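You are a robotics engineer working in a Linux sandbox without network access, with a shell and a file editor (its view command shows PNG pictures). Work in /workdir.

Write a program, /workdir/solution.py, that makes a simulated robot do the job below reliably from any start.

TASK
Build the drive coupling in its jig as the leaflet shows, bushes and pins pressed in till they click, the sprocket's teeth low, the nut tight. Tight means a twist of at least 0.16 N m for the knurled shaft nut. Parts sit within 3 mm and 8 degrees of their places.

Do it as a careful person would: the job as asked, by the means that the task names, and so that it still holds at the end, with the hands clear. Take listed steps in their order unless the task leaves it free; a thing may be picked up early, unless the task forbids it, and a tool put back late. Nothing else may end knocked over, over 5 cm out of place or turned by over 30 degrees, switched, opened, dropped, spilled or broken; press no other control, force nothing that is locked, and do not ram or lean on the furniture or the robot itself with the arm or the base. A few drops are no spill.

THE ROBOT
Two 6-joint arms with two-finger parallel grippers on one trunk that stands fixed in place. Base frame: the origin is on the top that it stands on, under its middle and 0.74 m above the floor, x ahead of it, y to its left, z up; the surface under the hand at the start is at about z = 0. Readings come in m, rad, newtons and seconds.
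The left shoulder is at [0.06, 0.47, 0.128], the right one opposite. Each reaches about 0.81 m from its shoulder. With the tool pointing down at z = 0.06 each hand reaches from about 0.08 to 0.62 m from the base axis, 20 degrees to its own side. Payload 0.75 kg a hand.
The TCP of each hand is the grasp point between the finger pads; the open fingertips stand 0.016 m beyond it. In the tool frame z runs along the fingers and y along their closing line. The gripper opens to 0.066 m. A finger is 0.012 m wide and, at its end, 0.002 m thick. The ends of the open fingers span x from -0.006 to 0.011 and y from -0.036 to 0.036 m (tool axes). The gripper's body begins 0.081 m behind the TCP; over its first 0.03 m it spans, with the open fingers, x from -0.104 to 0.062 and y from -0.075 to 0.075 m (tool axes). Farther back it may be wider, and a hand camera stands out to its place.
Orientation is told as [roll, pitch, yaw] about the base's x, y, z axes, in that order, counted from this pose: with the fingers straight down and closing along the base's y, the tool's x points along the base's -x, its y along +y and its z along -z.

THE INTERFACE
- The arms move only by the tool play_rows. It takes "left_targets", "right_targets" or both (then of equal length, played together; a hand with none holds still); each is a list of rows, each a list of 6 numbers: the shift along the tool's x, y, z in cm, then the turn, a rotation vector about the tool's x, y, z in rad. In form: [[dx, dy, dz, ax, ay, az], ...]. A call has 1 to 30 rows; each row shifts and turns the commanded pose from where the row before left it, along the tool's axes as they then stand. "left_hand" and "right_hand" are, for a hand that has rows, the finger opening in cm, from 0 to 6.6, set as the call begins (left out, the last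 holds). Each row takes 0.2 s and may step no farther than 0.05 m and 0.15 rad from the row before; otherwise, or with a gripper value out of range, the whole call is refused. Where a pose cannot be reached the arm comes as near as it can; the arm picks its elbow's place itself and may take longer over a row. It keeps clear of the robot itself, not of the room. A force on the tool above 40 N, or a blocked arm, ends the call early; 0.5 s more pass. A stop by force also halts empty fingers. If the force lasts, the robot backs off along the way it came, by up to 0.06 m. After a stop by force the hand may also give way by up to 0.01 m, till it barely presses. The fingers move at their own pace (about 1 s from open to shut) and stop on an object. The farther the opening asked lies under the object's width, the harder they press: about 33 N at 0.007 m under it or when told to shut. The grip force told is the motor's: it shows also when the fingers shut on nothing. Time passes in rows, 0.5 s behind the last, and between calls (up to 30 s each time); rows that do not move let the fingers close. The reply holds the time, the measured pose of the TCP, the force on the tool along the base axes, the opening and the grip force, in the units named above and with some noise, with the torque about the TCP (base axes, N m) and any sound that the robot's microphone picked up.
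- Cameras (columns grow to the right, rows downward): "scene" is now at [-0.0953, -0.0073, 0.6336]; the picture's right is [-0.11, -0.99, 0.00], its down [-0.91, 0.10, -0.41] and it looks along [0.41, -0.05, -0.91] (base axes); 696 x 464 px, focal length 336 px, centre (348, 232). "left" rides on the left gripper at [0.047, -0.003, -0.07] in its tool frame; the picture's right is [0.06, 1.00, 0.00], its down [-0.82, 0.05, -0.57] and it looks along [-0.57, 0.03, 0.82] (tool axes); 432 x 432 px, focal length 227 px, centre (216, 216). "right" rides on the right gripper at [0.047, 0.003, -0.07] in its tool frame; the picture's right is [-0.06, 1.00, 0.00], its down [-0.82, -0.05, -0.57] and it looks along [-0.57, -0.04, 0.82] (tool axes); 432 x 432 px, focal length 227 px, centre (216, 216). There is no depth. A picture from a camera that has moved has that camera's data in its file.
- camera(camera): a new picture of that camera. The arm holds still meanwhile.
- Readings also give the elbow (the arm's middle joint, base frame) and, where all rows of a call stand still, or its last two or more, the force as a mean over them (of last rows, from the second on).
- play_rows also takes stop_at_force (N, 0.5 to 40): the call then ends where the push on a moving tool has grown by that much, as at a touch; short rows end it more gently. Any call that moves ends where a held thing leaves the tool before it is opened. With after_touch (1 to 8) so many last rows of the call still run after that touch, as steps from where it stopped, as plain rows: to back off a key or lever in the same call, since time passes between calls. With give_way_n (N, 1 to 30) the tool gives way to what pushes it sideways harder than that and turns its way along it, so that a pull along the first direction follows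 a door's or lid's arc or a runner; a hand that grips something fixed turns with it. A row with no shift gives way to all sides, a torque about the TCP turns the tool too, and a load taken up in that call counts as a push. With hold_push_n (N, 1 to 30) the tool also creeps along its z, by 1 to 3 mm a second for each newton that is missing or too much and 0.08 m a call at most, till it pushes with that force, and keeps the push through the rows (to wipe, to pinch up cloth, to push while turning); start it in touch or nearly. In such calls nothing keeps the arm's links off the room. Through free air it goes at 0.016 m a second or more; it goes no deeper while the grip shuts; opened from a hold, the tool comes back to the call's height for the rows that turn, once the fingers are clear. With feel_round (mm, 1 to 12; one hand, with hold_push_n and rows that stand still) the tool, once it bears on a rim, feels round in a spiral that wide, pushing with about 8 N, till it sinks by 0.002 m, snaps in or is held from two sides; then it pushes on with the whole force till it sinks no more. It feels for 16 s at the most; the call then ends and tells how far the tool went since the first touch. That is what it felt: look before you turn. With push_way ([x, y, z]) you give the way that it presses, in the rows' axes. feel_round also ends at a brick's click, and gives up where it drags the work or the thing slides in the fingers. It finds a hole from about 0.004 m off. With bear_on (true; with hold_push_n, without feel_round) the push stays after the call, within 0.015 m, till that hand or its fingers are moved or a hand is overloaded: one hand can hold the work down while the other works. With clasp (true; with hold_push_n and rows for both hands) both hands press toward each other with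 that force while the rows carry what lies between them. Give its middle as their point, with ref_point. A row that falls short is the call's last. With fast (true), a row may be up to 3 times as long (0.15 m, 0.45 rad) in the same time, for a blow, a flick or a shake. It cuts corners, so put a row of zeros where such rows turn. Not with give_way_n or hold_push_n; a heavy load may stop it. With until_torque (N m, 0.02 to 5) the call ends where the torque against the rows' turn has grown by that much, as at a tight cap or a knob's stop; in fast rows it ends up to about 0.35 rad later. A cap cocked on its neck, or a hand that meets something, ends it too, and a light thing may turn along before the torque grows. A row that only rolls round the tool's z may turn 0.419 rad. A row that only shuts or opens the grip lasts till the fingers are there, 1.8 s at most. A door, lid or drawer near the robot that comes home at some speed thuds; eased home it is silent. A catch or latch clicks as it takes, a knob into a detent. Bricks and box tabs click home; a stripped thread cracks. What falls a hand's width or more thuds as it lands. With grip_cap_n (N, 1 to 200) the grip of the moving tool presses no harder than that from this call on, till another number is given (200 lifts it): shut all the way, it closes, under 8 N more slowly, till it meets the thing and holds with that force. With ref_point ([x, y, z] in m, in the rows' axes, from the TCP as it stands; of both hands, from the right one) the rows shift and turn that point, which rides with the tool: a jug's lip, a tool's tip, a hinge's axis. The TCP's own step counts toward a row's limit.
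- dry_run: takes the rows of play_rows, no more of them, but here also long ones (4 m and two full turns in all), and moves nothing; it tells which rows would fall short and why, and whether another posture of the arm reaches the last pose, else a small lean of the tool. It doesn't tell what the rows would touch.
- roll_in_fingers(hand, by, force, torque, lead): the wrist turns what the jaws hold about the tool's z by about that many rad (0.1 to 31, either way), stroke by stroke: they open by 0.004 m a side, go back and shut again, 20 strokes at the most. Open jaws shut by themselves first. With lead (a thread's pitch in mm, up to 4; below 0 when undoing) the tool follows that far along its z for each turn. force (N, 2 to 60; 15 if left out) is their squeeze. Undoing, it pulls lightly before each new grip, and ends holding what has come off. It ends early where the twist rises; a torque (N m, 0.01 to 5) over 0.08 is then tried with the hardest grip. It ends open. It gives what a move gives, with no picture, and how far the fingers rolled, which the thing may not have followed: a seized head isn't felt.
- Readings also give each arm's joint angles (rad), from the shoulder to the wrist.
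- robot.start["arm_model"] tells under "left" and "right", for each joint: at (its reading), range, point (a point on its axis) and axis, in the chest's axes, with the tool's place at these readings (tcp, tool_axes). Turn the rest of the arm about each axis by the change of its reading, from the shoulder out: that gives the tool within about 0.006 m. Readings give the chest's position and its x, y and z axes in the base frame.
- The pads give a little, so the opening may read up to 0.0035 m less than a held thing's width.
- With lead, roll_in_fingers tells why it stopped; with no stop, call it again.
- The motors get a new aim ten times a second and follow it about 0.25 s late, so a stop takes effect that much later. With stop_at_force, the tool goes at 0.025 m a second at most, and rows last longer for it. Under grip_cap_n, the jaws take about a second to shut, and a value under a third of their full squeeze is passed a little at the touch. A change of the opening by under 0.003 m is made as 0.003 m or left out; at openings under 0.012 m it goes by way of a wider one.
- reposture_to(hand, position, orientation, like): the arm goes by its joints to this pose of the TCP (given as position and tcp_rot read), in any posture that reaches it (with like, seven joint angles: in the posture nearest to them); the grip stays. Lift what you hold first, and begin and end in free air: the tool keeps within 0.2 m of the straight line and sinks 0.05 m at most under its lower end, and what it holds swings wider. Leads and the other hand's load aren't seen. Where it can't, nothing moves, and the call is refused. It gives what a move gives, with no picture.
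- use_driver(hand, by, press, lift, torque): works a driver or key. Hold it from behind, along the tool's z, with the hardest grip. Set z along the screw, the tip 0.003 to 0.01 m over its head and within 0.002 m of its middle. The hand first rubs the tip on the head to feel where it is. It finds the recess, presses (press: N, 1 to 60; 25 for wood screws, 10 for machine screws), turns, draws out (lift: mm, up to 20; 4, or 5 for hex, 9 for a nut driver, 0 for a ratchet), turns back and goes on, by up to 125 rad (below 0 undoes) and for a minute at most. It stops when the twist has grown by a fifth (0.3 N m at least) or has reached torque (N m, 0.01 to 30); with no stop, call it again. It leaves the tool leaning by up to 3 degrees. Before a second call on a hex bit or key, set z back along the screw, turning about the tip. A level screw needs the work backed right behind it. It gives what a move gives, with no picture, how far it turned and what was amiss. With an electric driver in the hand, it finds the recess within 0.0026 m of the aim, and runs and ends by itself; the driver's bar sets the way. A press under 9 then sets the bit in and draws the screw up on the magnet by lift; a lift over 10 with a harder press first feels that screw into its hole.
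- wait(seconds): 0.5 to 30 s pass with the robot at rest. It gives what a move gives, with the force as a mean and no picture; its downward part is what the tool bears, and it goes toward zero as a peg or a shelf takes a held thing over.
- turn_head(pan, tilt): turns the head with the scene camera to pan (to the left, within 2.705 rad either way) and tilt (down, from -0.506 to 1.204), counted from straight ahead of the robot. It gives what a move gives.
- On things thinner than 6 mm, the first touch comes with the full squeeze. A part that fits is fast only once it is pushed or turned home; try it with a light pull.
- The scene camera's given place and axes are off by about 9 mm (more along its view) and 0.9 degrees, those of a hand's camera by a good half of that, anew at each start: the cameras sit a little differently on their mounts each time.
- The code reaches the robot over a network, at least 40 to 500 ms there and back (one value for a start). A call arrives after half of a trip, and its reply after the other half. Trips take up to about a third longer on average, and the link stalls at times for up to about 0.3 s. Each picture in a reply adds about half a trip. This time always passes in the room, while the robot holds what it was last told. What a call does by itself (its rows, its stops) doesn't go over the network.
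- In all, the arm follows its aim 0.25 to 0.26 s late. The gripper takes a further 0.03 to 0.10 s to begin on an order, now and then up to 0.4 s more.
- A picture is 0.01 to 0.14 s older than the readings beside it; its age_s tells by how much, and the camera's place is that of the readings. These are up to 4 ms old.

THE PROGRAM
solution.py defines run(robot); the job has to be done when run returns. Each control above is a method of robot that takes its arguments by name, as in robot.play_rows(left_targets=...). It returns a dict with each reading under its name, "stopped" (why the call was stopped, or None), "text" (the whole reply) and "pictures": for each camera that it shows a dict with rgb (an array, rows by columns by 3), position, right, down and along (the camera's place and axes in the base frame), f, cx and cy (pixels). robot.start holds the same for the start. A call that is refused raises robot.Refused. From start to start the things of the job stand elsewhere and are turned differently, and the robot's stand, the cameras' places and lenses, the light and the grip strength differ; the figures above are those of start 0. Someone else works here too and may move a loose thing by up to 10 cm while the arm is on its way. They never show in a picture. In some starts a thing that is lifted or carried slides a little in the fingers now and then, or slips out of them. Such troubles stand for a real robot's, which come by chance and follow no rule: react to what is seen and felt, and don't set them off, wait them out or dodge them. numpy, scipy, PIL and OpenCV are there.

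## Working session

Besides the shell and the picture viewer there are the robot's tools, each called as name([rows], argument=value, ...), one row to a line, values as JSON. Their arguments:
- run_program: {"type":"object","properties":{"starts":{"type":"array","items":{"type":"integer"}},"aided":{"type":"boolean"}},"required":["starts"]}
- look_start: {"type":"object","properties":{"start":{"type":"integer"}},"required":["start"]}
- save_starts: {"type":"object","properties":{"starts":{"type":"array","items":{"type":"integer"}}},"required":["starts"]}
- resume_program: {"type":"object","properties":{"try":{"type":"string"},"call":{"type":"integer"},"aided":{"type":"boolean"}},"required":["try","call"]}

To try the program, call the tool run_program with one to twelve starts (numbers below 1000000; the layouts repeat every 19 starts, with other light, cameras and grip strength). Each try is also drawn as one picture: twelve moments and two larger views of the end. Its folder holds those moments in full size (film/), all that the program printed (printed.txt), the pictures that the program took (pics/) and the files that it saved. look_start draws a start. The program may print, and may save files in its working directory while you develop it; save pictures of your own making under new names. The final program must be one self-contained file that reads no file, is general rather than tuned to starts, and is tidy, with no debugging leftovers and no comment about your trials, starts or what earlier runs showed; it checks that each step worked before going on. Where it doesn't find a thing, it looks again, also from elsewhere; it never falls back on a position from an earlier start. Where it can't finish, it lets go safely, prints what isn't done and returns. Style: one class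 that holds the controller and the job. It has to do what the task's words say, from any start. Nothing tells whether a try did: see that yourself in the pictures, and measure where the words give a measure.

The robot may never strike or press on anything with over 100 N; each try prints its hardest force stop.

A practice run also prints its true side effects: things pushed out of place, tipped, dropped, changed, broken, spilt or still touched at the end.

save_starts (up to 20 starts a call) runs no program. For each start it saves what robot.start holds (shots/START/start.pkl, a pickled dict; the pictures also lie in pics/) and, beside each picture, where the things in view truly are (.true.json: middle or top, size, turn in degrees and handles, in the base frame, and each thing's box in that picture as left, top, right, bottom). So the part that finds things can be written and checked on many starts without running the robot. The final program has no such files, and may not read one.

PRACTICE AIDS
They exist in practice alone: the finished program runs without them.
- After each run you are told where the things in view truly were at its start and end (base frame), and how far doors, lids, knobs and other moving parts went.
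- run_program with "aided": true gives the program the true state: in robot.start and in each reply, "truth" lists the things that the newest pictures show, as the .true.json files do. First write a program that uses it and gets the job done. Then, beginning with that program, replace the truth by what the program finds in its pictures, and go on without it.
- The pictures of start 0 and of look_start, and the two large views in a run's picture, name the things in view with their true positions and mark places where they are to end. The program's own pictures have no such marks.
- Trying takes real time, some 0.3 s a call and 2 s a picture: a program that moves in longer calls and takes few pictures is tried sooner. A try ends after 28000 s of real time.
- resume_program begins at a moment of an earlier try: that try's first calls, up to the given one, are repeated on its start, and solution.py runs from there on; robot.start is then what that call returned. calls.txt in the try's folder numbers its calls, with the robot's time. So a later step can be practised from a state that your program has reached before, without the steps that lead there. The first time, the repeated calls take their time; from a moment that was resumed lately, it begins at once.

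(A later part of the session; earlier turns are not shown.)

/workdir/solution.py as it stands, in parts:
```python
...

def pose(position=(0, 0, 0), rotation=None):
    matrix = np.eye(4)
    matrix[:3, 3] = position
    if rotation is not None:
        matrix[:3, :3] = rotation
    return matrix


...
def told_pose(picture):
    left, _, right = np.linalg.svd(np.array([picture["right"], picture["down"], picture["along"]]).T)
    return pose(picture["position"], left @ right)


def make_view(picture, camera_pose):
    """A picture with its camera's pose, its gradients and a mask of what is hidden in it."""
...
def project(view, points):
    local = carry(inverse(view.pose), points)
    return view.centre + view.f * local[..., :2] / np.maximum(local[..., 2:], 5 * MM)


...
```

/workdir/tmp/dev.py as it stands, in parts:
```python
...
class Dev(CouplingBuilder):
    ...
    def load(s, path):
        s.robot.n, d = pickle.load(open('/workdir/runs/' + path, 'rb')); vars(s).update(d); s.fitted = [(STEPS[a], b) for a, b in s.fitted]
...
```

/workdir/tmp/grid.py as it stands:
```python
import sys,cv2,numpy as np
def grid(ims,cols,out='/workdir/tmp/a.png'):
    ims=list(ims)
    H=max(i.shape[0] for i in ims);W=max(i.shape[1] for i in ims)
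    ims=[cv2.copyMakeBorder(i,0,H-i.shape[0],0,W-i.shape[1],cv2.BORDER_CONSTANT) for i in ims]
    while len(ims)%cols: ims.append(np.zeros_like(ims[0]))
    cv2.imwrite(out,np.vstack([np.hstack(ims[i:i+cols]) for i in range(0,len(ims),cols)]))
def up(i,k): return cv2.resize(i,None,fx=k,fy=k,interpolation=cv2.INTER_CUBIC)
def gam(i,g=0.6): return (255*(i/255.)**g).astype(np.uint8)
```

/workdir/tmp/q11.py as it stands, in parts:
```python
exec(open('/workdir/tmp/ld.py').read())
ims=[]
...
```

View /workdir/tmp/a.png

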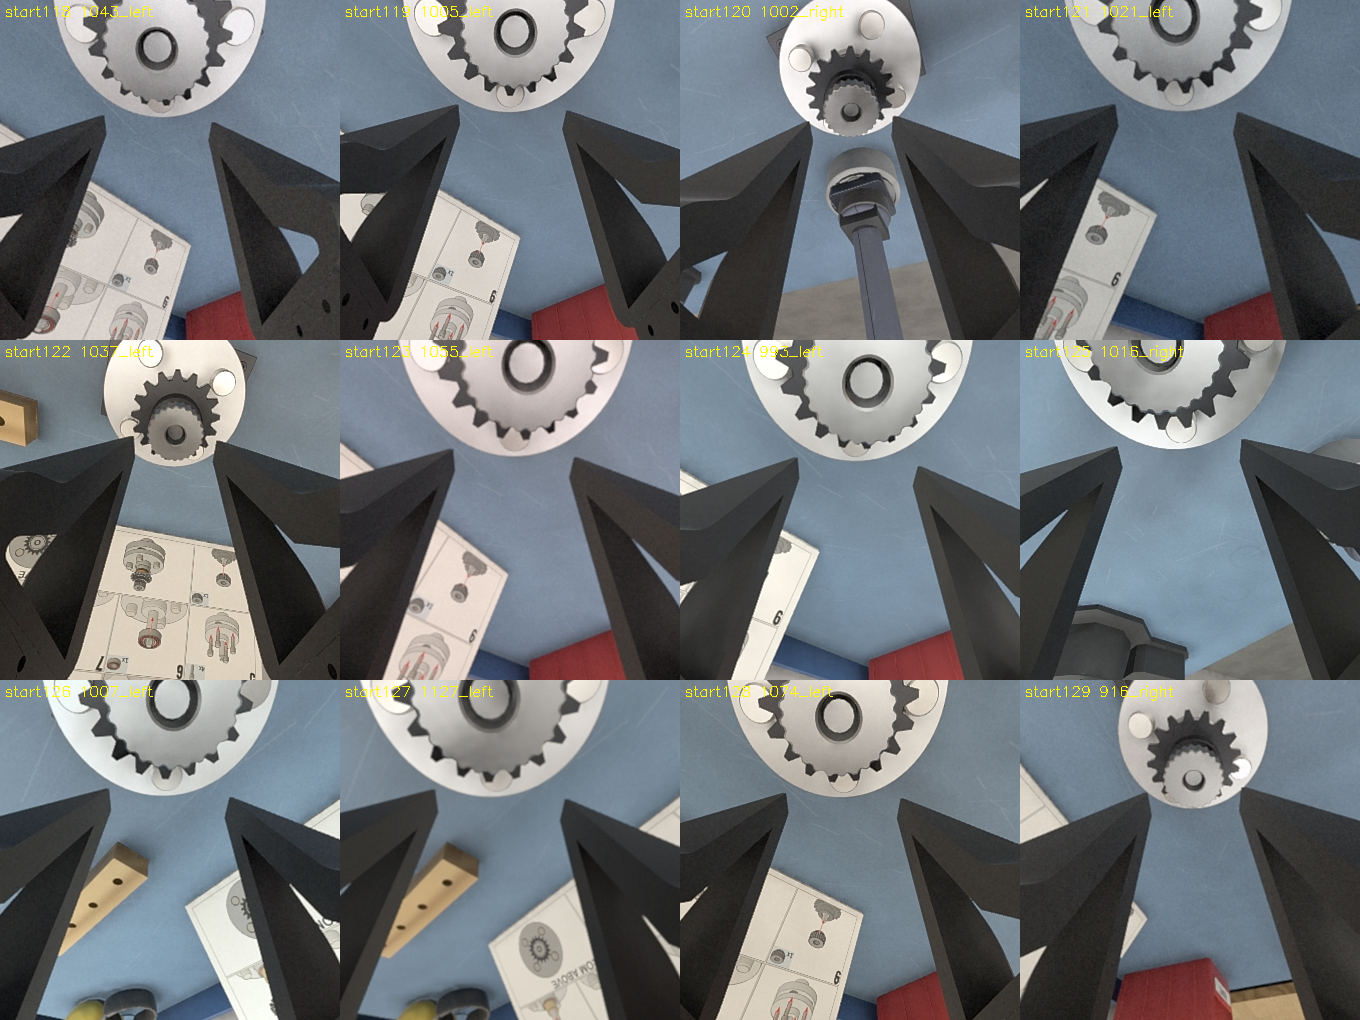

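run_program(starts=[130,131,132,133,134,135,136,4021,57313,208846,611907,930458], aided=false)

```text
start 130: the program ran to its end; ended at 1580 s after 938 calls; force stops 0; side effects: none; picture: runs/037_start130/film.png
truly, at the start (base frame, m): bronze thrust ring middle [0.157, 0.204, 0.005], turned -70.0 degrees; upper coupling hub middle [0.39, 0.391, 0.039], turned 60.0 degrees; ball bearing middle [-0.005, -0.11, 0.006], turned -115.0 degrees; brass distance collar middle [0.253, -0.058, 0.007], turned -114.0 degrees; chain sprocket middle [0.446, -0.201, 0.008], turned 3.0 degrees; rubber bush middle [0.365, 0.163, 0.012], turned 141.0 degrees; drive pin middle [0.284, 0.249, 0.007], turned 92.0 degrees; rubber bush middle [0.018, 0.211, 0.012], turned 168.0 degrees; drive pin middle [0.089, -0.187, 0.007], turned -71.0 degrees; rubber bush middle [0.316, 0.109, 0.012], turned 117.0 degrees; drive pin middle [0.346, 0.029, 0.007], turned -87.0 degrees; rubber bush middle [0.171, 0.402, 0.012], turned 80.0 degrees; drive pin middle [0.124, -0.08, 0.007], turned 39.0 degrees; knurled shaft nut middle [0.101, 0.062, 0.008], turned -68.0 degrees; lower coupling hub middle [0.21, 0.05, 0.043], turned -90.0 degrees; pin block middle [0.29, -0.19, 0.015], turned -90.0 degrees
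truly, at the end (base frame, m): upper coupling hub middle [0.21, 0.05, 0.106], turned -1.0 degrees; ball bearing middle [0.21, 0.05, 0.099], turned -72.0 degrees; chain sprocket middle [0.21, 0.05, 0.126], turned 11.0 degrees; drive pin middle [0.183, 0.024, 0.069], turned -123.0 degrees; drive pin middle [0.237, 0.023, 0.069], turned -36.0 degrees; drive pin middle [0.184, 0.077, 0.069], turned 159.0 degrees; drive pin middle [0.238, 0.076, 0.069], turned 57.0 degrees; knurled shaft nut middle [0.21, 0.05, 0.142], turned 160.0 degrees; ear defenders middle [0.51, -0.45, 0.041], turned -20.0 degrees; parts bin middle [0.49, 0.57, 0.063], turned -92.0 degrees; pin block middle [0.29, -0.19, 0.015], turned -90.0 degrees
Setback: the bush is not where it was.
The coupling is built and its nut is tight.

start 131: the program ran to its end; ended at 1789 s after 971 calls; force stops 0; side effects: none; picture: runs/037_start131/film.png
truly, at the start (base frame, m): bronze thrust ring middle [0.43, 0.147, 0.005], turned 0.0 degrees; upper coupling hub middle [0.39, 0.451, 0.039], turned -1.0 degrees; ball bearing middle [0.483, -0.182, 0.006], turned 25.0 degrees; brass distance collar middle [0.19, -0.231, 0.007], turned -173.0 degrees; chain sprocket middle [0.06, -0.098, 0.008], turned 176.0 degrees; rubber bush middle [0.197, 0.175, 0.012], turned 129.0 degrees; drive pin middle [0.209, 0.023, 0.007], turned 153.0 degrees; rubber bush middle [0.383, 0.3, 0.012], turned -160.0 degrees; drive pin middle [0.28, -0.091, 0.007], turned -158.0 degrees; rubber bush middle [0.167, 0.254, 0.012], turned -56.0 degrees; drive pin middle [0.261, -0.191, 0.007], turned -70.0 degrees; rubber bush middle [0.232, 0.442, 0.012], turned 91.0 degrees; drive pin middle [0.553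, -0.171, 0.007], turned -63.0 degrees; knurled shaft nut middle [0.362, 0.002, 0.008], turned 132.0 degrees; lower coupling hub middle [0.31, 0.1, 0.043], turned -90.0 degrees; pin block middle [0.39, -0.14, 0.015], turned -90.0 degrees
truly, at the end (base frame, m): upper coupling hub middle [0.311, 0.1, 0.106], turned -92.0 degrees; ball bearing middle [0.31, 0.1, 0.099], turned 82.0 degrees; chain sprocket middle [0.311, 0.1, 0.126], turned -144.0 degrees; drive pin middle [0.336, 0.072, 0.069], turned -71.0 degrees; drive pin middle [0.283, 0.074, 0.069], turned -163.0 degrees; drive pin middle [0.338, 0.126, 0.069], turned 58.0 degrees; drive pin middle [0.285, 0.128, 0.069], turned 160.0 degrees; knurled shaft nut middle [0.311, 0.1, 0.142], turned 1.0 degrees; ear defenders middle [0.61, -0.4, 0.041], turned -20.0 degrees; parts bin middle [0.59, 0.62, 0.063], turned -92.0 degrees; pin block middle [0.39, -0.14, 0.015], turned -90.0 degrees; lower coupling hub middle [0.311, 0.1, 0.043], turned -91.0 degrees
The coupling is built and its nut is tight.

start 132: the program ran to its end; ended at 1572 s after 927 calls; force stops 0; side effects: none; picture: runs/037_start132/film.png
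truly, at the start (base frame, m): bronze thrust ring middle [0.184, 0.147, 0.005], turned -61.0 degrees; upper coupling hub middle [0.503, 0.383, 0.039], turned -54.0 degrees; ball bearing middle [0.57, -0.266, 0.006], turned 167.0 degrees; brass distance collar middle [0.245, -0.133, 0.007], turned -117.0 degrees; chain sprocket middle [0.17, -0.082, 0.008], turned 145.0 degrees; rubber bush middle [0.093, 0.163, 0.012], turned -53.0 degrees; drive pin middle [0.366, -0.343, 0.007], turned -158.0 degrees; rubber bush middle [0.318, 0.305, 0.012], turned 8.0 degrees; drive pin middle [0.481, 0.02, 0.007], turned -89.0 degrees; rubber bush middle [0.425, 0.165, 0.012], turned 177.0 degrees; drive pin middle [0.359, -0.219, 0.007], turned -51.0 degrees; rubber bush middle [0.256, 0.361, 0.012], turned 139.0 degrees; drive pin middle [0.085, -0.113, 0.007], turned 154.0 degrees; knurled shaft nut middle [0.47, 0.077, 0.008], turned 16.0 degrees; lower coupling hub middle [0.36, 0.05, 0.043], turned -90.0 degrees; pin block middle [0.44, -0.19, 0.015], turned -90.0 degrees
truly, at the end (base frame, m): upper coupling hub middle [0.36, 0.05, 0.106], turned -92.0 degrees; ball bearing middle [0.36, 0.051, 0.099], turned -103.0 degrees; chain sprocket middle [0.36, 0.05, 0.126], turned -94.0 degrees; drive pin middle [0.386, 0.023, 0.069], turned -50.0 degrees; drive pin middle [0.334, 0.078, 0.069], turned 175.0 degrees; drive pin middle [0.333, 0.024, 0.069], turned -165.0 degrees; drive pin middle [0.388, 0.076, 0.069], turned 48.0 degrees; knurled shaft nut middle [0.36, 0.05, 0.142], turned 7.0 degrees; pin block middle [0.44, -0.19, 0.015], turned -90.0 degrees; ear defenders middle [0.66, -0.45, 0.041], turned -20.0 degrees; parts bin middle [0.64, 0.57, 0.063],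 turned -92.0 degrees
Setback: the bearing cannot be brought to its place as it is held.
The coupling is built and its nut is tight.

start 133: the program ran to its end; ended at 1550 s after 946 calls; force stops 0; side effects: none; picture: runs/037_start133/film.png
truly, at the start (base frame, m): bronze thrust ring middle [0.465, 0.053, 0.005], turned -46.0 degrees; upper coupling hub middle [0.386, 0.205, 0.039], turned 179.0 degrees; ball bearing middle [0.175, 0.0, 0.006], turned 164.0 degrees; brass distance collar middle [0.106, -0.12, 0.007], turned -110.0 degrees; chain sprocket middle [0.265, -0.163, 0.008], turned 26.0 degrees; rubber bush middle [0.196, 0.239, 0.012], turned 93.0 degrees; drive pin middle [0.249, -0.271, 0.007], turned -180.0 degrees; rubber bush middle [0.211, 0.342, 0.012], turned 84.0 degrees; drive pin middle [0.401, -0.081, 0.007], turned 104.0 degrees; rubber bush middle [0.262, 0.311, 0.012], turned 134.0 degrees; drive pin middle [0.4, 0.062, 0.007], turned 35.0 degrees; rubber bush middle [0.201, 0.142, 0.012], turned 103.0 degrees; drive pin middle [0.315, -0.294, 0.007], turned -137.0 degrees; knurled shaft nut middle [0.309, -0.442, 0.008], turned -56.0 degrees; lower coupling hub middle [0.31, 0.0, 0.043], turned -90.0 degrees; pin block middle [0.39, -0.24, 0.015], turned -90.0 degrees
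truly, at the end (base frame, m): upper coupling hub middle [0.31, 0.0, 0.106], turned 178.0 degrees; ball bearing middle [0.31, 0.0, 0.099], turned 147.0 degrees; chain sprocket middle [0.31, 0.0, 0.126], turned 32.0 degrees; drive pin middle [0.282, -0.026, 0.069], turned -165.0 degrees; drive pin middle [0.336, -0.028, 0.069], turned -59.0 degrees; rubber bush middle [0.338, 0.027, 0.054], turned 27.0 degrees; drive pin middle [0.284, 0.028, 0.069], turned 174.0 degrees; knurled shaft nut middle [0.31, 0.0, 0.142], turned 10.0 degrees; pin block middle [0.39, -0.24, 0.015], turned -90.0 degrees; parts bin middle [0.59, 0.52, 0.063], turned -92.0 degrees; ear defenders middle [0.61, -0.5, 0.041], turned -20.0 degrees
Setback: the pin has to be taken another way.
The coupling is built and its nut is tight.

start 134: the program ran to its end; ended at 1805 s after 965 calls; force stops 0; side effects: none; picture: runs/037_start134/film.png
truly, at the start (base frame, m): bronze thrust ring middle [0.098, -0.053, 0.005], turned -61.0 degrees; upper coupling hub middle [0.366, 0.334, 0.039], turned 139.0 degrees; ball bearing middle [0.156, 0.172, 0.006], turned 83.0 degrees; brass distance collar middle [0.21, -0.213, 0.007], turned 9.0 degrees; chain sprocket middle [0.176, -0.119, 0.008], turned -164.0 degrees; rubber bush middle [0.109, 0.35, 0.012], turned 175.0 degrees; drive pin middle [0.4, -0.337, 0.007], turned -102.0 degrees; rubber bush middle [0.071, 0.223, 0.012], turned -26.0 degrees; drive pin middle [0.013, -0.107, 0.007], turned -65.0 degrees; rubber bush middle [0.199, 0.12, 0.012], turned -100.0 degrees; drive pin middle [0.371, 0.038, 0.007], turned -104.0 degrees; rubber bush middle [0.315, 0.162, 0.012], turned 138.0 degrees; drive pin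 middle [0.338, -0.006, 0.007], turned 117.0 degrees; knurled shaft nut middle [0.029, -0.174, 0.008], turned -128.0 degrees; lower coupling hub middle [0.21, 0.0, 0.043], turned -90.0 degrees; pin block middle [0.29, -0.24, 0.015], turned -90.0 degrees
truly, at the end (base frame, m): upper coupling hub middle [0.21, -0.001, 0.106], turned 88.0 degrees; ball bearing middle [0.21, -0.001, 0.099], turned 81.0 degrees; brass distance collar middle [0.21, -0.001, 0.111], turned 21.0 degrees; chain sprocket middle [0.21, -0.001, 0.126], turned 171.0 degrees; drive pin middle [0.184, 0.027, 0.069], turned 156.0 degrees; drive pin middle [0.182, -0.027, 0.069], turned -119.0 degrees; drive pin middle [0.238, 0.025, 0.069], turned 58.0 degrees; drive pin middle [0.236, -0.029, 0.069], turned -45.0 degrees; knurled shaft nut middle [0.21, -0.001, 0.142], turned -136.0 degrees; parts bin middle [0.49, 0.52, 0.063], turned -92.0 degrees; ear defenders middle [0.51, -0.5, 0.041], turned -20.0 degrees; pin block middle [0.29, -0.24, 0.015], turned -90.0 degrees
Setback: the bush is not where it was.
Setback: the pin has to be taken another way.
The coupling is built and its nut is tight.

start 135: the program ran to its end; ended at 1570 s after 933 calls; force stops 0; side effects: none; picture: runs/037_start135/film.png
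truly, at the start (base frame, m): bronze thrust ring middle [0.317, 0.042, 0.005], turned 151.0 degrees; upper coupling hub middle [0.277, 0.433, 0.039], turned 49.0 degrees; ball bearing middle [0.319, 0.241, 0.006], turned 37.0 degrees; brass distance collar middle [0.291, -0.288, 0.007], turned -132.0 degrees; chain sprocket middle [0.103, -0.288, 0.008], turned 99.0 degrees; rubber bush middle [0.079, 0.213, 0.012], turned -134.0 degrees; drive pin middle [0.161, -0.118, 0.007], turned -72.0 degrees; rubber bush middle [0.099, 0.344, 0.012], turned -39.0 degrees; drive pin middle [0.176, -0.057, 0.007], turned 173.0 degrees; rubber bush middle [0.139, 0.203, 0.012], turned 156.0 degrees; drive pin middle [0.232, -0.156, 0.007], turned -48.0 degrees; rubber bush middle [0.049, 0.281, 0.012], turned 39.0 degrees; drive pin middle [0.185, -0.208, 0.007], turned 6.0 degrees; knurled shaft nut middle [0.124, -0.17, 0.008], turned 86.0 degrees; leaflet middle [0.503, 0.121, 0.133], turned -84.0 degrees; lower coupling hub middle [0.21, 0.1, 0.043], turned -90.0 degrees
truly, at the end (base frame, m): upper coupling hub middle [0.21, 0.1, 0.106], turned -2.0 degrees; ball bearing middle [0.211, 0.1, 0.099], turned 19.0 degrees; chain sprocket middle [0.211, 0.1, 0.126], turned -19.0 degrees; drive pin middle [0.236, 0.072, 0.069], turned -60.0 degrees; drive pin middle [0.182, 0.074, 0.069], turned -65.0 degrees; drive pin middle [0.185, 0.128, 0.069], turned 158.0 degrees; drive pin middle [0.238, 0.126, 0.069], turned 32.0 degrees; knurled shaft nut middle [0.21, 0.1, 0.142], turned 106.0 degrees; ear defenders middle [0.51, -0.4, 0.041], turned -20.0 degrees; parts bin middle [0.49, 0.62, 0.063], turned -92.0 degrees; pin block middle [0.29, -0.14, 0.015], turned -90.0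 degrees; lower coupling hub middle [0.21, 0.1, 0.043], turned -91.0 degrees; leaflet middle [0.503, 0.121, 0.133], turned -84.0 degrees
Setback: the left arm was stopped: stopped in row 5 (left hand): the held thing left the tool; the commanded pose is now the measured one.
The coupling is built and its nut is tight.

start 136: the program ran to its end; ended at 1894 s after 1026 calls; force stops 0; side effects: none; picture: runs/037_start136/film.png
truly, at the start (base frame, m): bronze thrust ring middle [0.111, 0.197, 0.005], turned -108.0 degrees; upper coupling hub middle [0.332, 0.152, 0.039], turned 71.0 degrees; ball bearing middle [0.343, -0.187, 0.006], turned 82.0 degrees; brass distance collar middle [0.395, 0.038, 0.007], turned 166.0 degrees; chain sprocket middle [0.292, -0.444, 0.008], turned -24.0 degrees; rubber bush middle [0.212, -0.039, 0.012], turned 53.0 degrees; drive pin middle [0.335, -0.333, 0.007], turned -86.0 degrees; rubber bush middle [0.448, 0.008, 0.012], turned 88.0 degrees; drive pin middle [0.509, -0.305, 0.007], turned 38.0 degrees; rubber bush middle [0.216, 0.255, 0.012], turned 4.0 degrees; drive pin middle [0.255, -0.309, 0.007], turned 63.0 degrees; rubber bush middle [0.437, 0.207, 0.012], turned 65.0 degrees; drive pin middle [0.556, -0.381, 0.007], turned -5.0 degrees; knurled shaft nut middle [0.473, -0.09, 0.008], turned 108.0 degrees; lower coupling hub middle [0.36, -0.05, 0.043], turned -90.0 degrees; pin block middle [0.44, -0.29, 0.015], turned -90.0 degrees
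truly, at the end (base frame, m): upper coupling hub middle [0.36, -0.05, 0.106], turned -91.0 degrees; ball bearing middle [0.36, -0.05, 0.099], turned 95.0 degrees; brass distance collar middle [0.36, -0.05, 0.111], turned -135.0 degrees; chain sprocket middle [0.36, -0.05, 0.126], turned 20.0 degrees; drive pin middle [0.388, -0.024, 0.069], turned 71.0 degrees; drive pin middle [0.333, -0.077, 0.069], turned -162.0 degrees; drive pin middle [0.387, -0.078, 0.069], turned -73.0 degrees; drive pin middle [0.334, -0.023, 0.069], turned 155.0 degrees; knurled shaft nut middle [0.36, -0.05, 0.142], turned 40.0 degrees; pin block middle [0.44, -0.29, 0.015], turned -90.0 degrees; parts bin middle [0.64, 0.47, 0.063], turned -92.0 degrees; ear defenders middle [0.66, -0.55, 0.041], turned -20.0 degrees
Setback: the ring is not where it was.
Setback: the ring has to be taken another way.
Setback: the pin has to be taken another way.
The coupling is built and its nut is tight.

start 4021: the program ran to its end; ended at 1754 s after 904 calls; force stops 0; side effects: none; picture: runs/037_start4021/film.png
truly, at the start (base frame, m): bronze thrust ring middle [0.054, 0.272, 0.005], turned -164.0 degrees; upper coupling hub middle [0.342, 0.465, 0.039], turned -53.0 degrees; ball bearing middle [0.459, 0.084, 0.006], turned 114.0 degrees; brass distance collar middle [0.495, -0.246, 0.007], turned 24.0 degrees; chain sprocket middle [0.486, -0.142, 0.008], turned 56.0 degrees; rubber bush middle [0.404, 0.131, 0.012], turned -113.0 degrees; drive pin middle [0.299, -0.113, 0.007], turned 82.0 degrees; rubber bush middle [0.12, 0.083, 0.012], turned -160.0 degrees; drive pin middle [0.42, 0.012, 0.007], turned -7.0 degrees; rubber bush middle [0.215, 0.112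, 0.012], turned -99.0 degrees; drive pin middle [0.255, -0.035, 0.007], turned -137.0 degrees; rubber bush middle [0.27, 0.291, 0.012], turned 119.0 degrees; drive pin middle [0.145, -0.076, 0.007], turned 137.0 degrees; knurled shaft nut middle [0.15, -0.238, 0.008], turned 47.0 degrees; lower coupling hub middle [0.31, 0.1, 0.043], turned -90.0 degrees; pin block middle [0.39, -0.14, 0.015], turned -90.0 degrees
truly, at the end (base frame, m): upper coupling hub middle [0.31, 0.101, 0.106], turned -90.0 degrees; ball bearing middle [0.31, 0.1, 0.099], turned -171.0 degrees; chain sprocket middle [0.31, 0.1, 0.126], turned 154.0 degrees; drive pin middle [0.283, 0.127, 0.069], turned -176.0 degrees; drive pin middle [0.283, 0.074, 0.069], turned -162.0 degrees; drive pin middle [0.337, 0.074, 0.069], turned -64.0 degrees; knurled shaft nut middle [0.31, 0.101, 0.142], turned 85.0 degrees; ear defenders middle [0.61, -0.4, 0.041], turned -20.0 degrees; parts bin middle [0.59, 0.62, 0.063], turned -92.0 degrees; pin block middle [0.39, -0.14, 0.015], turned -90.0 degrees; lower coupling hub middle [0.31, 0.1, 0.043], turned -89.0 degrees
The coupling is built and its nut is tight.

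start 57313: the program ran to its end; ended at 1831 s after 967 calls; force stops 0; side effects: none; picture: runs/037_start57313/film.png
truly, at the start (base frame, m): bronze thrust ring middle [0.08, 0.121, 0.005], turned -155.0 degrees; upper coupling hub middle [0.23, 0.447, 0.039], turned 70.0 degrees; ball bearing middle [0.258, -0.122, 0.006], turned 174.0 degrees; brass distance collar middle [0.45, 0.062, 0.007], turned -69.0 degrees; chain sprocket middle [0.426, -0.399, 0.008], turned 8.0 degrees; rubber bush middle [0.525, 0.352, 0.012], turned 126.0 degrees; drive pin middle [0.3, -0.177, 0.007], turned 82.0 degrees; rubber bush middle [0.302, 0.227, 0.012], turned 109.0 degrees; drive pin middle [0.466, 0.001, 0.007], turned 14.0 degrees; rubber bush middle [0.262, 0.135, 0.012], turned 10.0 degrees; drive pin middle [0.36, -0.082, 0.007], turned 158.0 degrees; rubber bush middle [0.256, 0.319, 0.012], turned 140.0 degrees; drive pin middle [0.407, -0.062, 0.007], turned -57.0 degrees; knurled shaft nut middle [0.33, -0.293, 0.008], turned 89.0 degrees; lower coupling hub middle [0.36, 0.05, 0.043], turned -90.0 degrees; pin block middle [0.44, -0.19, 0.015], turned -90.0 degrees
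truly, at the end (base frame, m): upper coupling hub middle [0.359, 0.051, 0.106], turned -2.0 degrees; ball bearing middle [0.359, 0.051, 0.099], turned -177.0 degrees; chain sprocket middle [0.359, 0.051, 0.126], turned 89.0 degrees; drive pin middle [0.332, 0.025, 0.069], turned -163.0 degrees; drive pin middle [0.333, 0.079, 0.069], turned 166.0 degrees; drive pin middle [0.385, 0.023, 0.069], turned -55.0 degrees; drive pin middle [0.387, 0.077, 0.069], turned 53.0 degrees; knurled shaft nut middle [0.359, 0.051, 0.142], turned 154.0 degrees; pin block middle [0.44, -0.19, 0.015], turned -90.0 degrees; ear defenders middle [0.66, -0.45, 0.041], turned -20.0 degrees; parts bin middle [0.64, 0.57, 0.063], turned -92.0 degrees
The coupling is built and its nut is tight.

start 208846: the program ran to its end; ended at 1815 s after 1030 calls; force stops 0; side effects: none; picture: runs/037_start208846/film.png
truly, at the start (base frame, m): bronze thrust ring middle [0.43, 0.147, 0.005], turned 0.0 degrees; upper coupling hub middle [0.39, 0.451, 0.039], turned -1.0 degrees; ball bearing middle [0.483, -0.181, 0.006], turned 25.0 degrees; brass distance collar middle [0.191, -0.231, 0.007], turned -173.0 degrees; chain sprocket middle [0.06, -0.098, 0.008], turned 176.0 degrees; rubber bush middle [0.197, 0.175, 0.012], turned 129.0 degrees; drive pin middle [0.209, 0.023, 0.007], turned 153.0 degrees; rubber bush middle [0.383, 0.3, 0.012], turned -160.0 degrees; drive pin middle [0.28, -0.091, 0.007], turned -158.0 degrees; rubber bush middle [0.167, 0.254, 0.012], turned -56.0 degrees; drive pin middle [0.261, -0.191, 0.007], turned -70.0 degrees; rubber bush middle [0.231, 0.442, 0.012], turned 91.0 degrees; drive pin middle [0.553, -0.17, 0.007], turned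 -63.0 degrees; knurled shaft nut middle [0.362, 0.002, 0.008], turned 132.0 degrees; lower coupling hub middle [0.31, 0.1, 0.043], turned -90.0 degrees; pin block middle [0.39, -0.14, 0.015], turned -90.0 degrees
truly, at the end (base frame, m): upper coupling hub middle [0.31, 0.1, 0.106], turned -91.0 degrees; ball bearing middle [0.31, 0.1, 0.099], turned 67.0 degrees; chain sprocket middle [0.31, 0.1, 0.126], turned -144.0 degrees; drive pin middle [0.336, 0.072, 0.069], turned -49.0 degrees; drive pin middle [0.283, 0.073, 0.069], turned -145.0 degrees; drive pin middle [0.284, 0.127, 0.069], turned 157.0 degrees; knurled shaft nut middle [0.31, 0.1, 0.142], turned 6.0 degrees; ear defenders middle [0.61, -0.4, 0.041], turned -20.0 degrees; parts bin middle [0.59, 0.62, 0.063], turned -92.0 degrees; pin block middle [0.39, -0.14, 0.015], turned -90.0 degrees; lower coupling hub middle [0.31, 0.1, 0.043], turned -90.0 degrees
Setback: the right arm was stopped: stopped in row 6 (right hand): the held thing left the tool; the commanded pose is now the measured one.
The coupling is built and its nut is tight.

start 611907: the program ran to its end; ended at 1566 s after 923 calls; force stops 0; side effects: none; picture: runs/037_start611907/film.png
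truly, at the start (base frame, m): bronze thrust ring middle [0.054, 0.272, 0.005], turned -164.0 degrees; upper coupling hub middle [0.342, 0.465, 0.039], turned -53.0 degrees; ball bearing middle [0.459, 0.084, 0.006], turned 114.0 degrees; brass distance collar middle [0.495, -0.246, 0.007], turned 24.0 degrees; chain sprocket middle [0.486, -0.142, 0.008], turned 56.0 degrees; rubber bush middle [0.404, 0.131, 0.012], turned -113.0 degrees; drive pin middle [0.299, -0.113, 0.007], turned 82.0 degrees; rubber bush middle [0.12, 0.083, 0.012], turned -160.0 degrees; drive pin middle [0.42, 0.012, 0.007], turned -7.0 degrees; rubber bush middle [0.215, 0.112, 0.012], turned -99.0 degrees; drive pin middle [0.255, -0.035, 0.007], turned -137.0 degrees; rubber bush middle [0.27, 0.291, 0.012], turned 119.0 degrees; drive pin middle [0.145, -0.076, 0.007], turned 137.0 degrees; knurled shaft nut middle [0.15, -0.238, 0.008], turned 47.0 degrees; lower coupling hub middle [0.31, 0.1, 0.043], turned -90.0 degrees; pin block middle [0.39, -0.14, 0.015], turned -90.0 degrees
truly, at the end (base frame, m): upper coupling hub middle [0.31, 0.101, 0.106], turned -90.0 degrees; ball bearing middle [0.31, 0.101, 0.099], turned -156.0 degrees; chain sprocket middle [0.31, 0.101, 0.126], turned 145.0 degrees; drive pin middle [0.283, 0.128, 0.069], turned -175.0 degrees; drive pin middle [0.283, 0.074, 0.069], turned -162.0 degrees; drive pin middle [0.337, 0.074, 0.069], turned -50.0 degrees; drive pin middle [0.337, 0.128, 0.069], turned 19.0 degrees; knurled shaft nut middle [0.31, 0.101, 0.142], turned 86.0 degrees; ear defenders middle [0.61, -0.4, 0.041], turned -20.0 degrees; parts bin middle [0.59, 0.62, 0.063], turned -92.0 degrees; pin block middle [0.39, -0.14, 0.015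], turned -90.0 degrees; lower coupling hub middle [0.31, 0.1, 0.043], turned -89.0 degrees
Setback: the bush has to be taken another way.
The coupling is built and its nut is tight.

start 930458: the program ran to its end; ended at 1765 s after 966 calls; force stops 0; side effects: none; picture: runs/037_start930458/film.png
truly, at the start (base frame, m): bronze thrust ring middle [0.08, 0.121, 0.005], turned -155.0 degrees; upper coupling hub middle [0.23, 0.447, 0.039], turned 70.0 degrees; ball bearing middle [0.258, -0.122, 0.006], turned 174.0 degrees; brass distance collar middle [0.45, 0.062, 0.007], turned -69.0 degrees; chain sprocket middle [0.426, -0.399, 0.008], turned 8.0 degrees; rubber bush middle [0.525, 0.352, 0.012], turned 126.0 degrees; drive pin middle [0.3, -0.177, 0.007], turned 82.0 degrees; rubber bush middle [0.302, 0.227, 0.012], turned 109.0 degrees; drive pin middle [0.466, 0.001, 0.007], turned 14.0 degrees; rubber bush middle [0.262, 0.135, 0.012], turned 10.0 degrees; drive pin middle [0.36, -0.082, 0.007], turned 158.0 degrees; rubber bush middle [0.256, 0.319, 0.012], turned 140.0 degrees; drive pin middle [0.407, -0.062, 0.007], turned -57.0 degrees; knurled shaft nut middle [0.33, -0.293, 0.008], turned 89.0 degrees; lower coupling hub middle [0.36, 0.05, 0.043], turned -90.0 degrees; pin block middle [0.44, -0.19, 0.015], turned -90.0 degrees
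truly, at the end (base frame, m): upper coupling hub middle [0.36, 0.051, 0.106], turned 0.0 degrees; ball bearing middle [0.36, 0.051, 0.099], turned -172.0 degrees; chain sprocket middle [0.359, 0.051, 0.126], turned -148.0 degrees; drive pin middle [0.333, 0.024, 0.069], turned -162.0 degrees; drive pin middle [0.386, 0.024, 0.069], turned -72.0 degrees; drive pin middle [0.333, 0.078, 0.069], turned -166.0 degrees; drive pin middle [0.386, 0.078, 0.069], turned 51.0 degrees; knurled shaft nut middle [0.36, 0.051, 0.142], turned 157.0 degrees; pin block middle [0.44, -0.19, 0.015], turned -90.0 degrees; ear defenders middle [0.66, -0.45, 0.041], turned -20.0 degrees; parts bin middle [0.64, 0.57, 0.063], turned -92.0 degrees
The coupling is built and its nut is tight.
```

```bash
cd /workdir && cat > tmp/q12.py <<'EOF'
exec(open('/workdir/tmp/ld.py').read())
hubs={130:(.21,.05),131:(.31,.1),132:(.36,.05),133:(.31,0),134:(.21,0),135:(.21,.1),136:(.36,-.05),4021:(.31,.1),57313:(.36,.05),208846:(.31,.1),611907:(.31,.1),930458:(.36,.05)}
def crop(f,c,size):
    j=json.load(open(f[:-3]+'json'));j=j.get('camera',j);im=cv2.imread(f);v=make_view(dict(j,rgb=im),told_pose(j))
    p=project(v,np.array([c]))[0];h=int(size*v.f/np.linalg.norm(v.pose[:3,3]-c))
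    return cv2.resize(cv2.getRectSubPix(gam(im,.75),(2*h,2*h),(float(p[0]),float(p[1]))),(230,230),interpolation=cv2.INTER_CUBIC)
ims=[]
for s,xy in hubs.items():
    fs=sorted([f for f in glob.glob('runs/037_start%d/pics/*.png'%s) if 'scene' not in f],key=lambda f:int(f.split('/')[-1].split('_')[0]))
    def near(f):
        j=json.load(open(f[:-3]+'json'));j=j.get('camera',j);return np.hypot(*(np.array(j['position'][:2])-xy))<.075
    fs=[f for f in fs if near(f)]
    for f in (fs[-5],fs[-1]):
        im=crop(f,np.r_[xy,.09],.085);cv2.putText(im,'%d %s'%(s,f.split('/')[-1].split('_')[0]),(4,16),0,.5,(0,255,255),1);ims.append(im)
grid(ims,6)
EOF
python3 tmp/q12.py; cmp solution.py runs/037_start130/solution.py && echo same
```

```text
same
```

View /workdir/tmp/a.png

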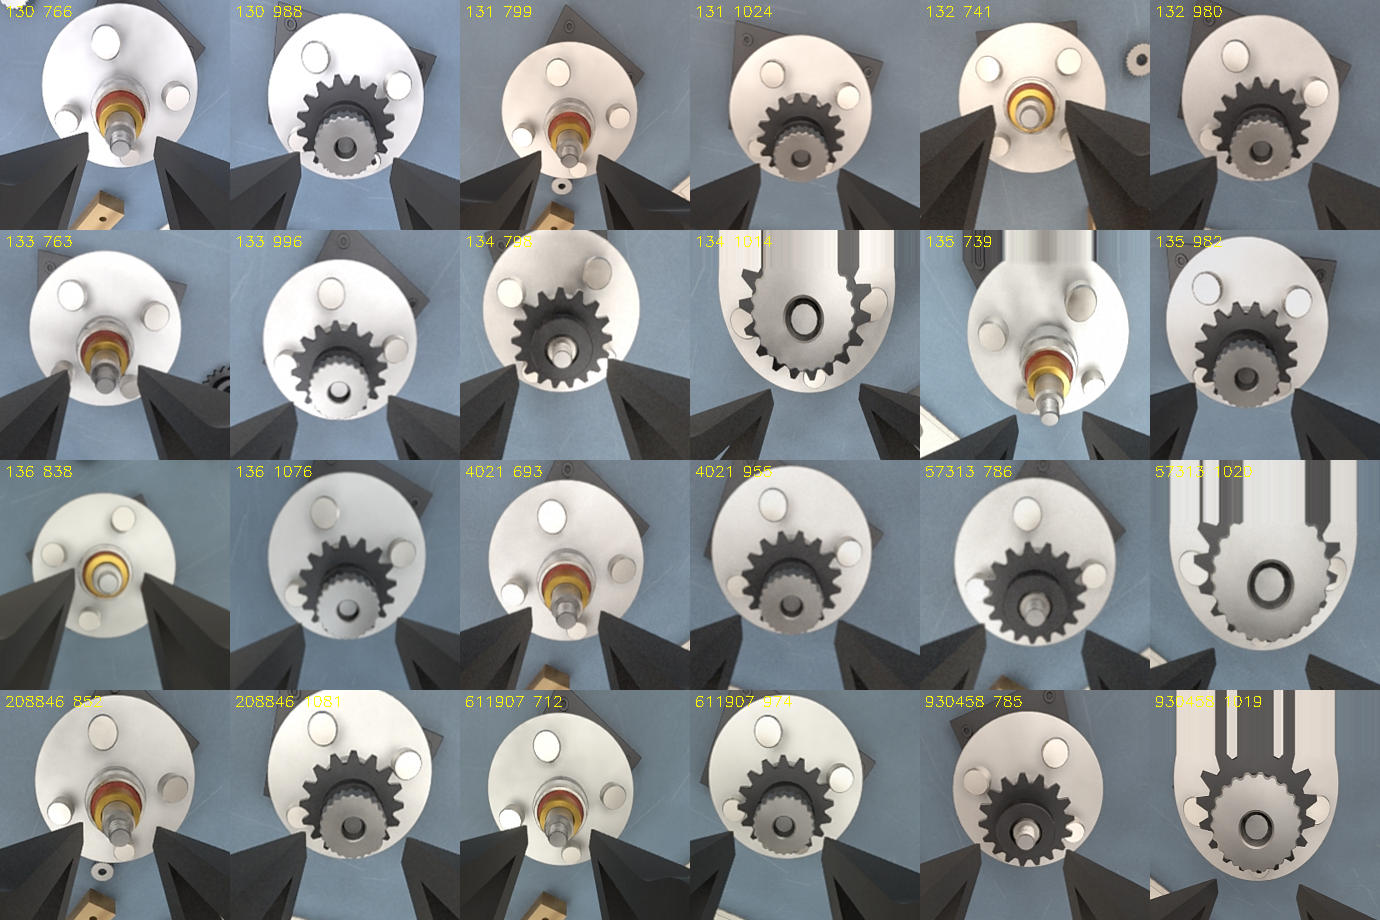

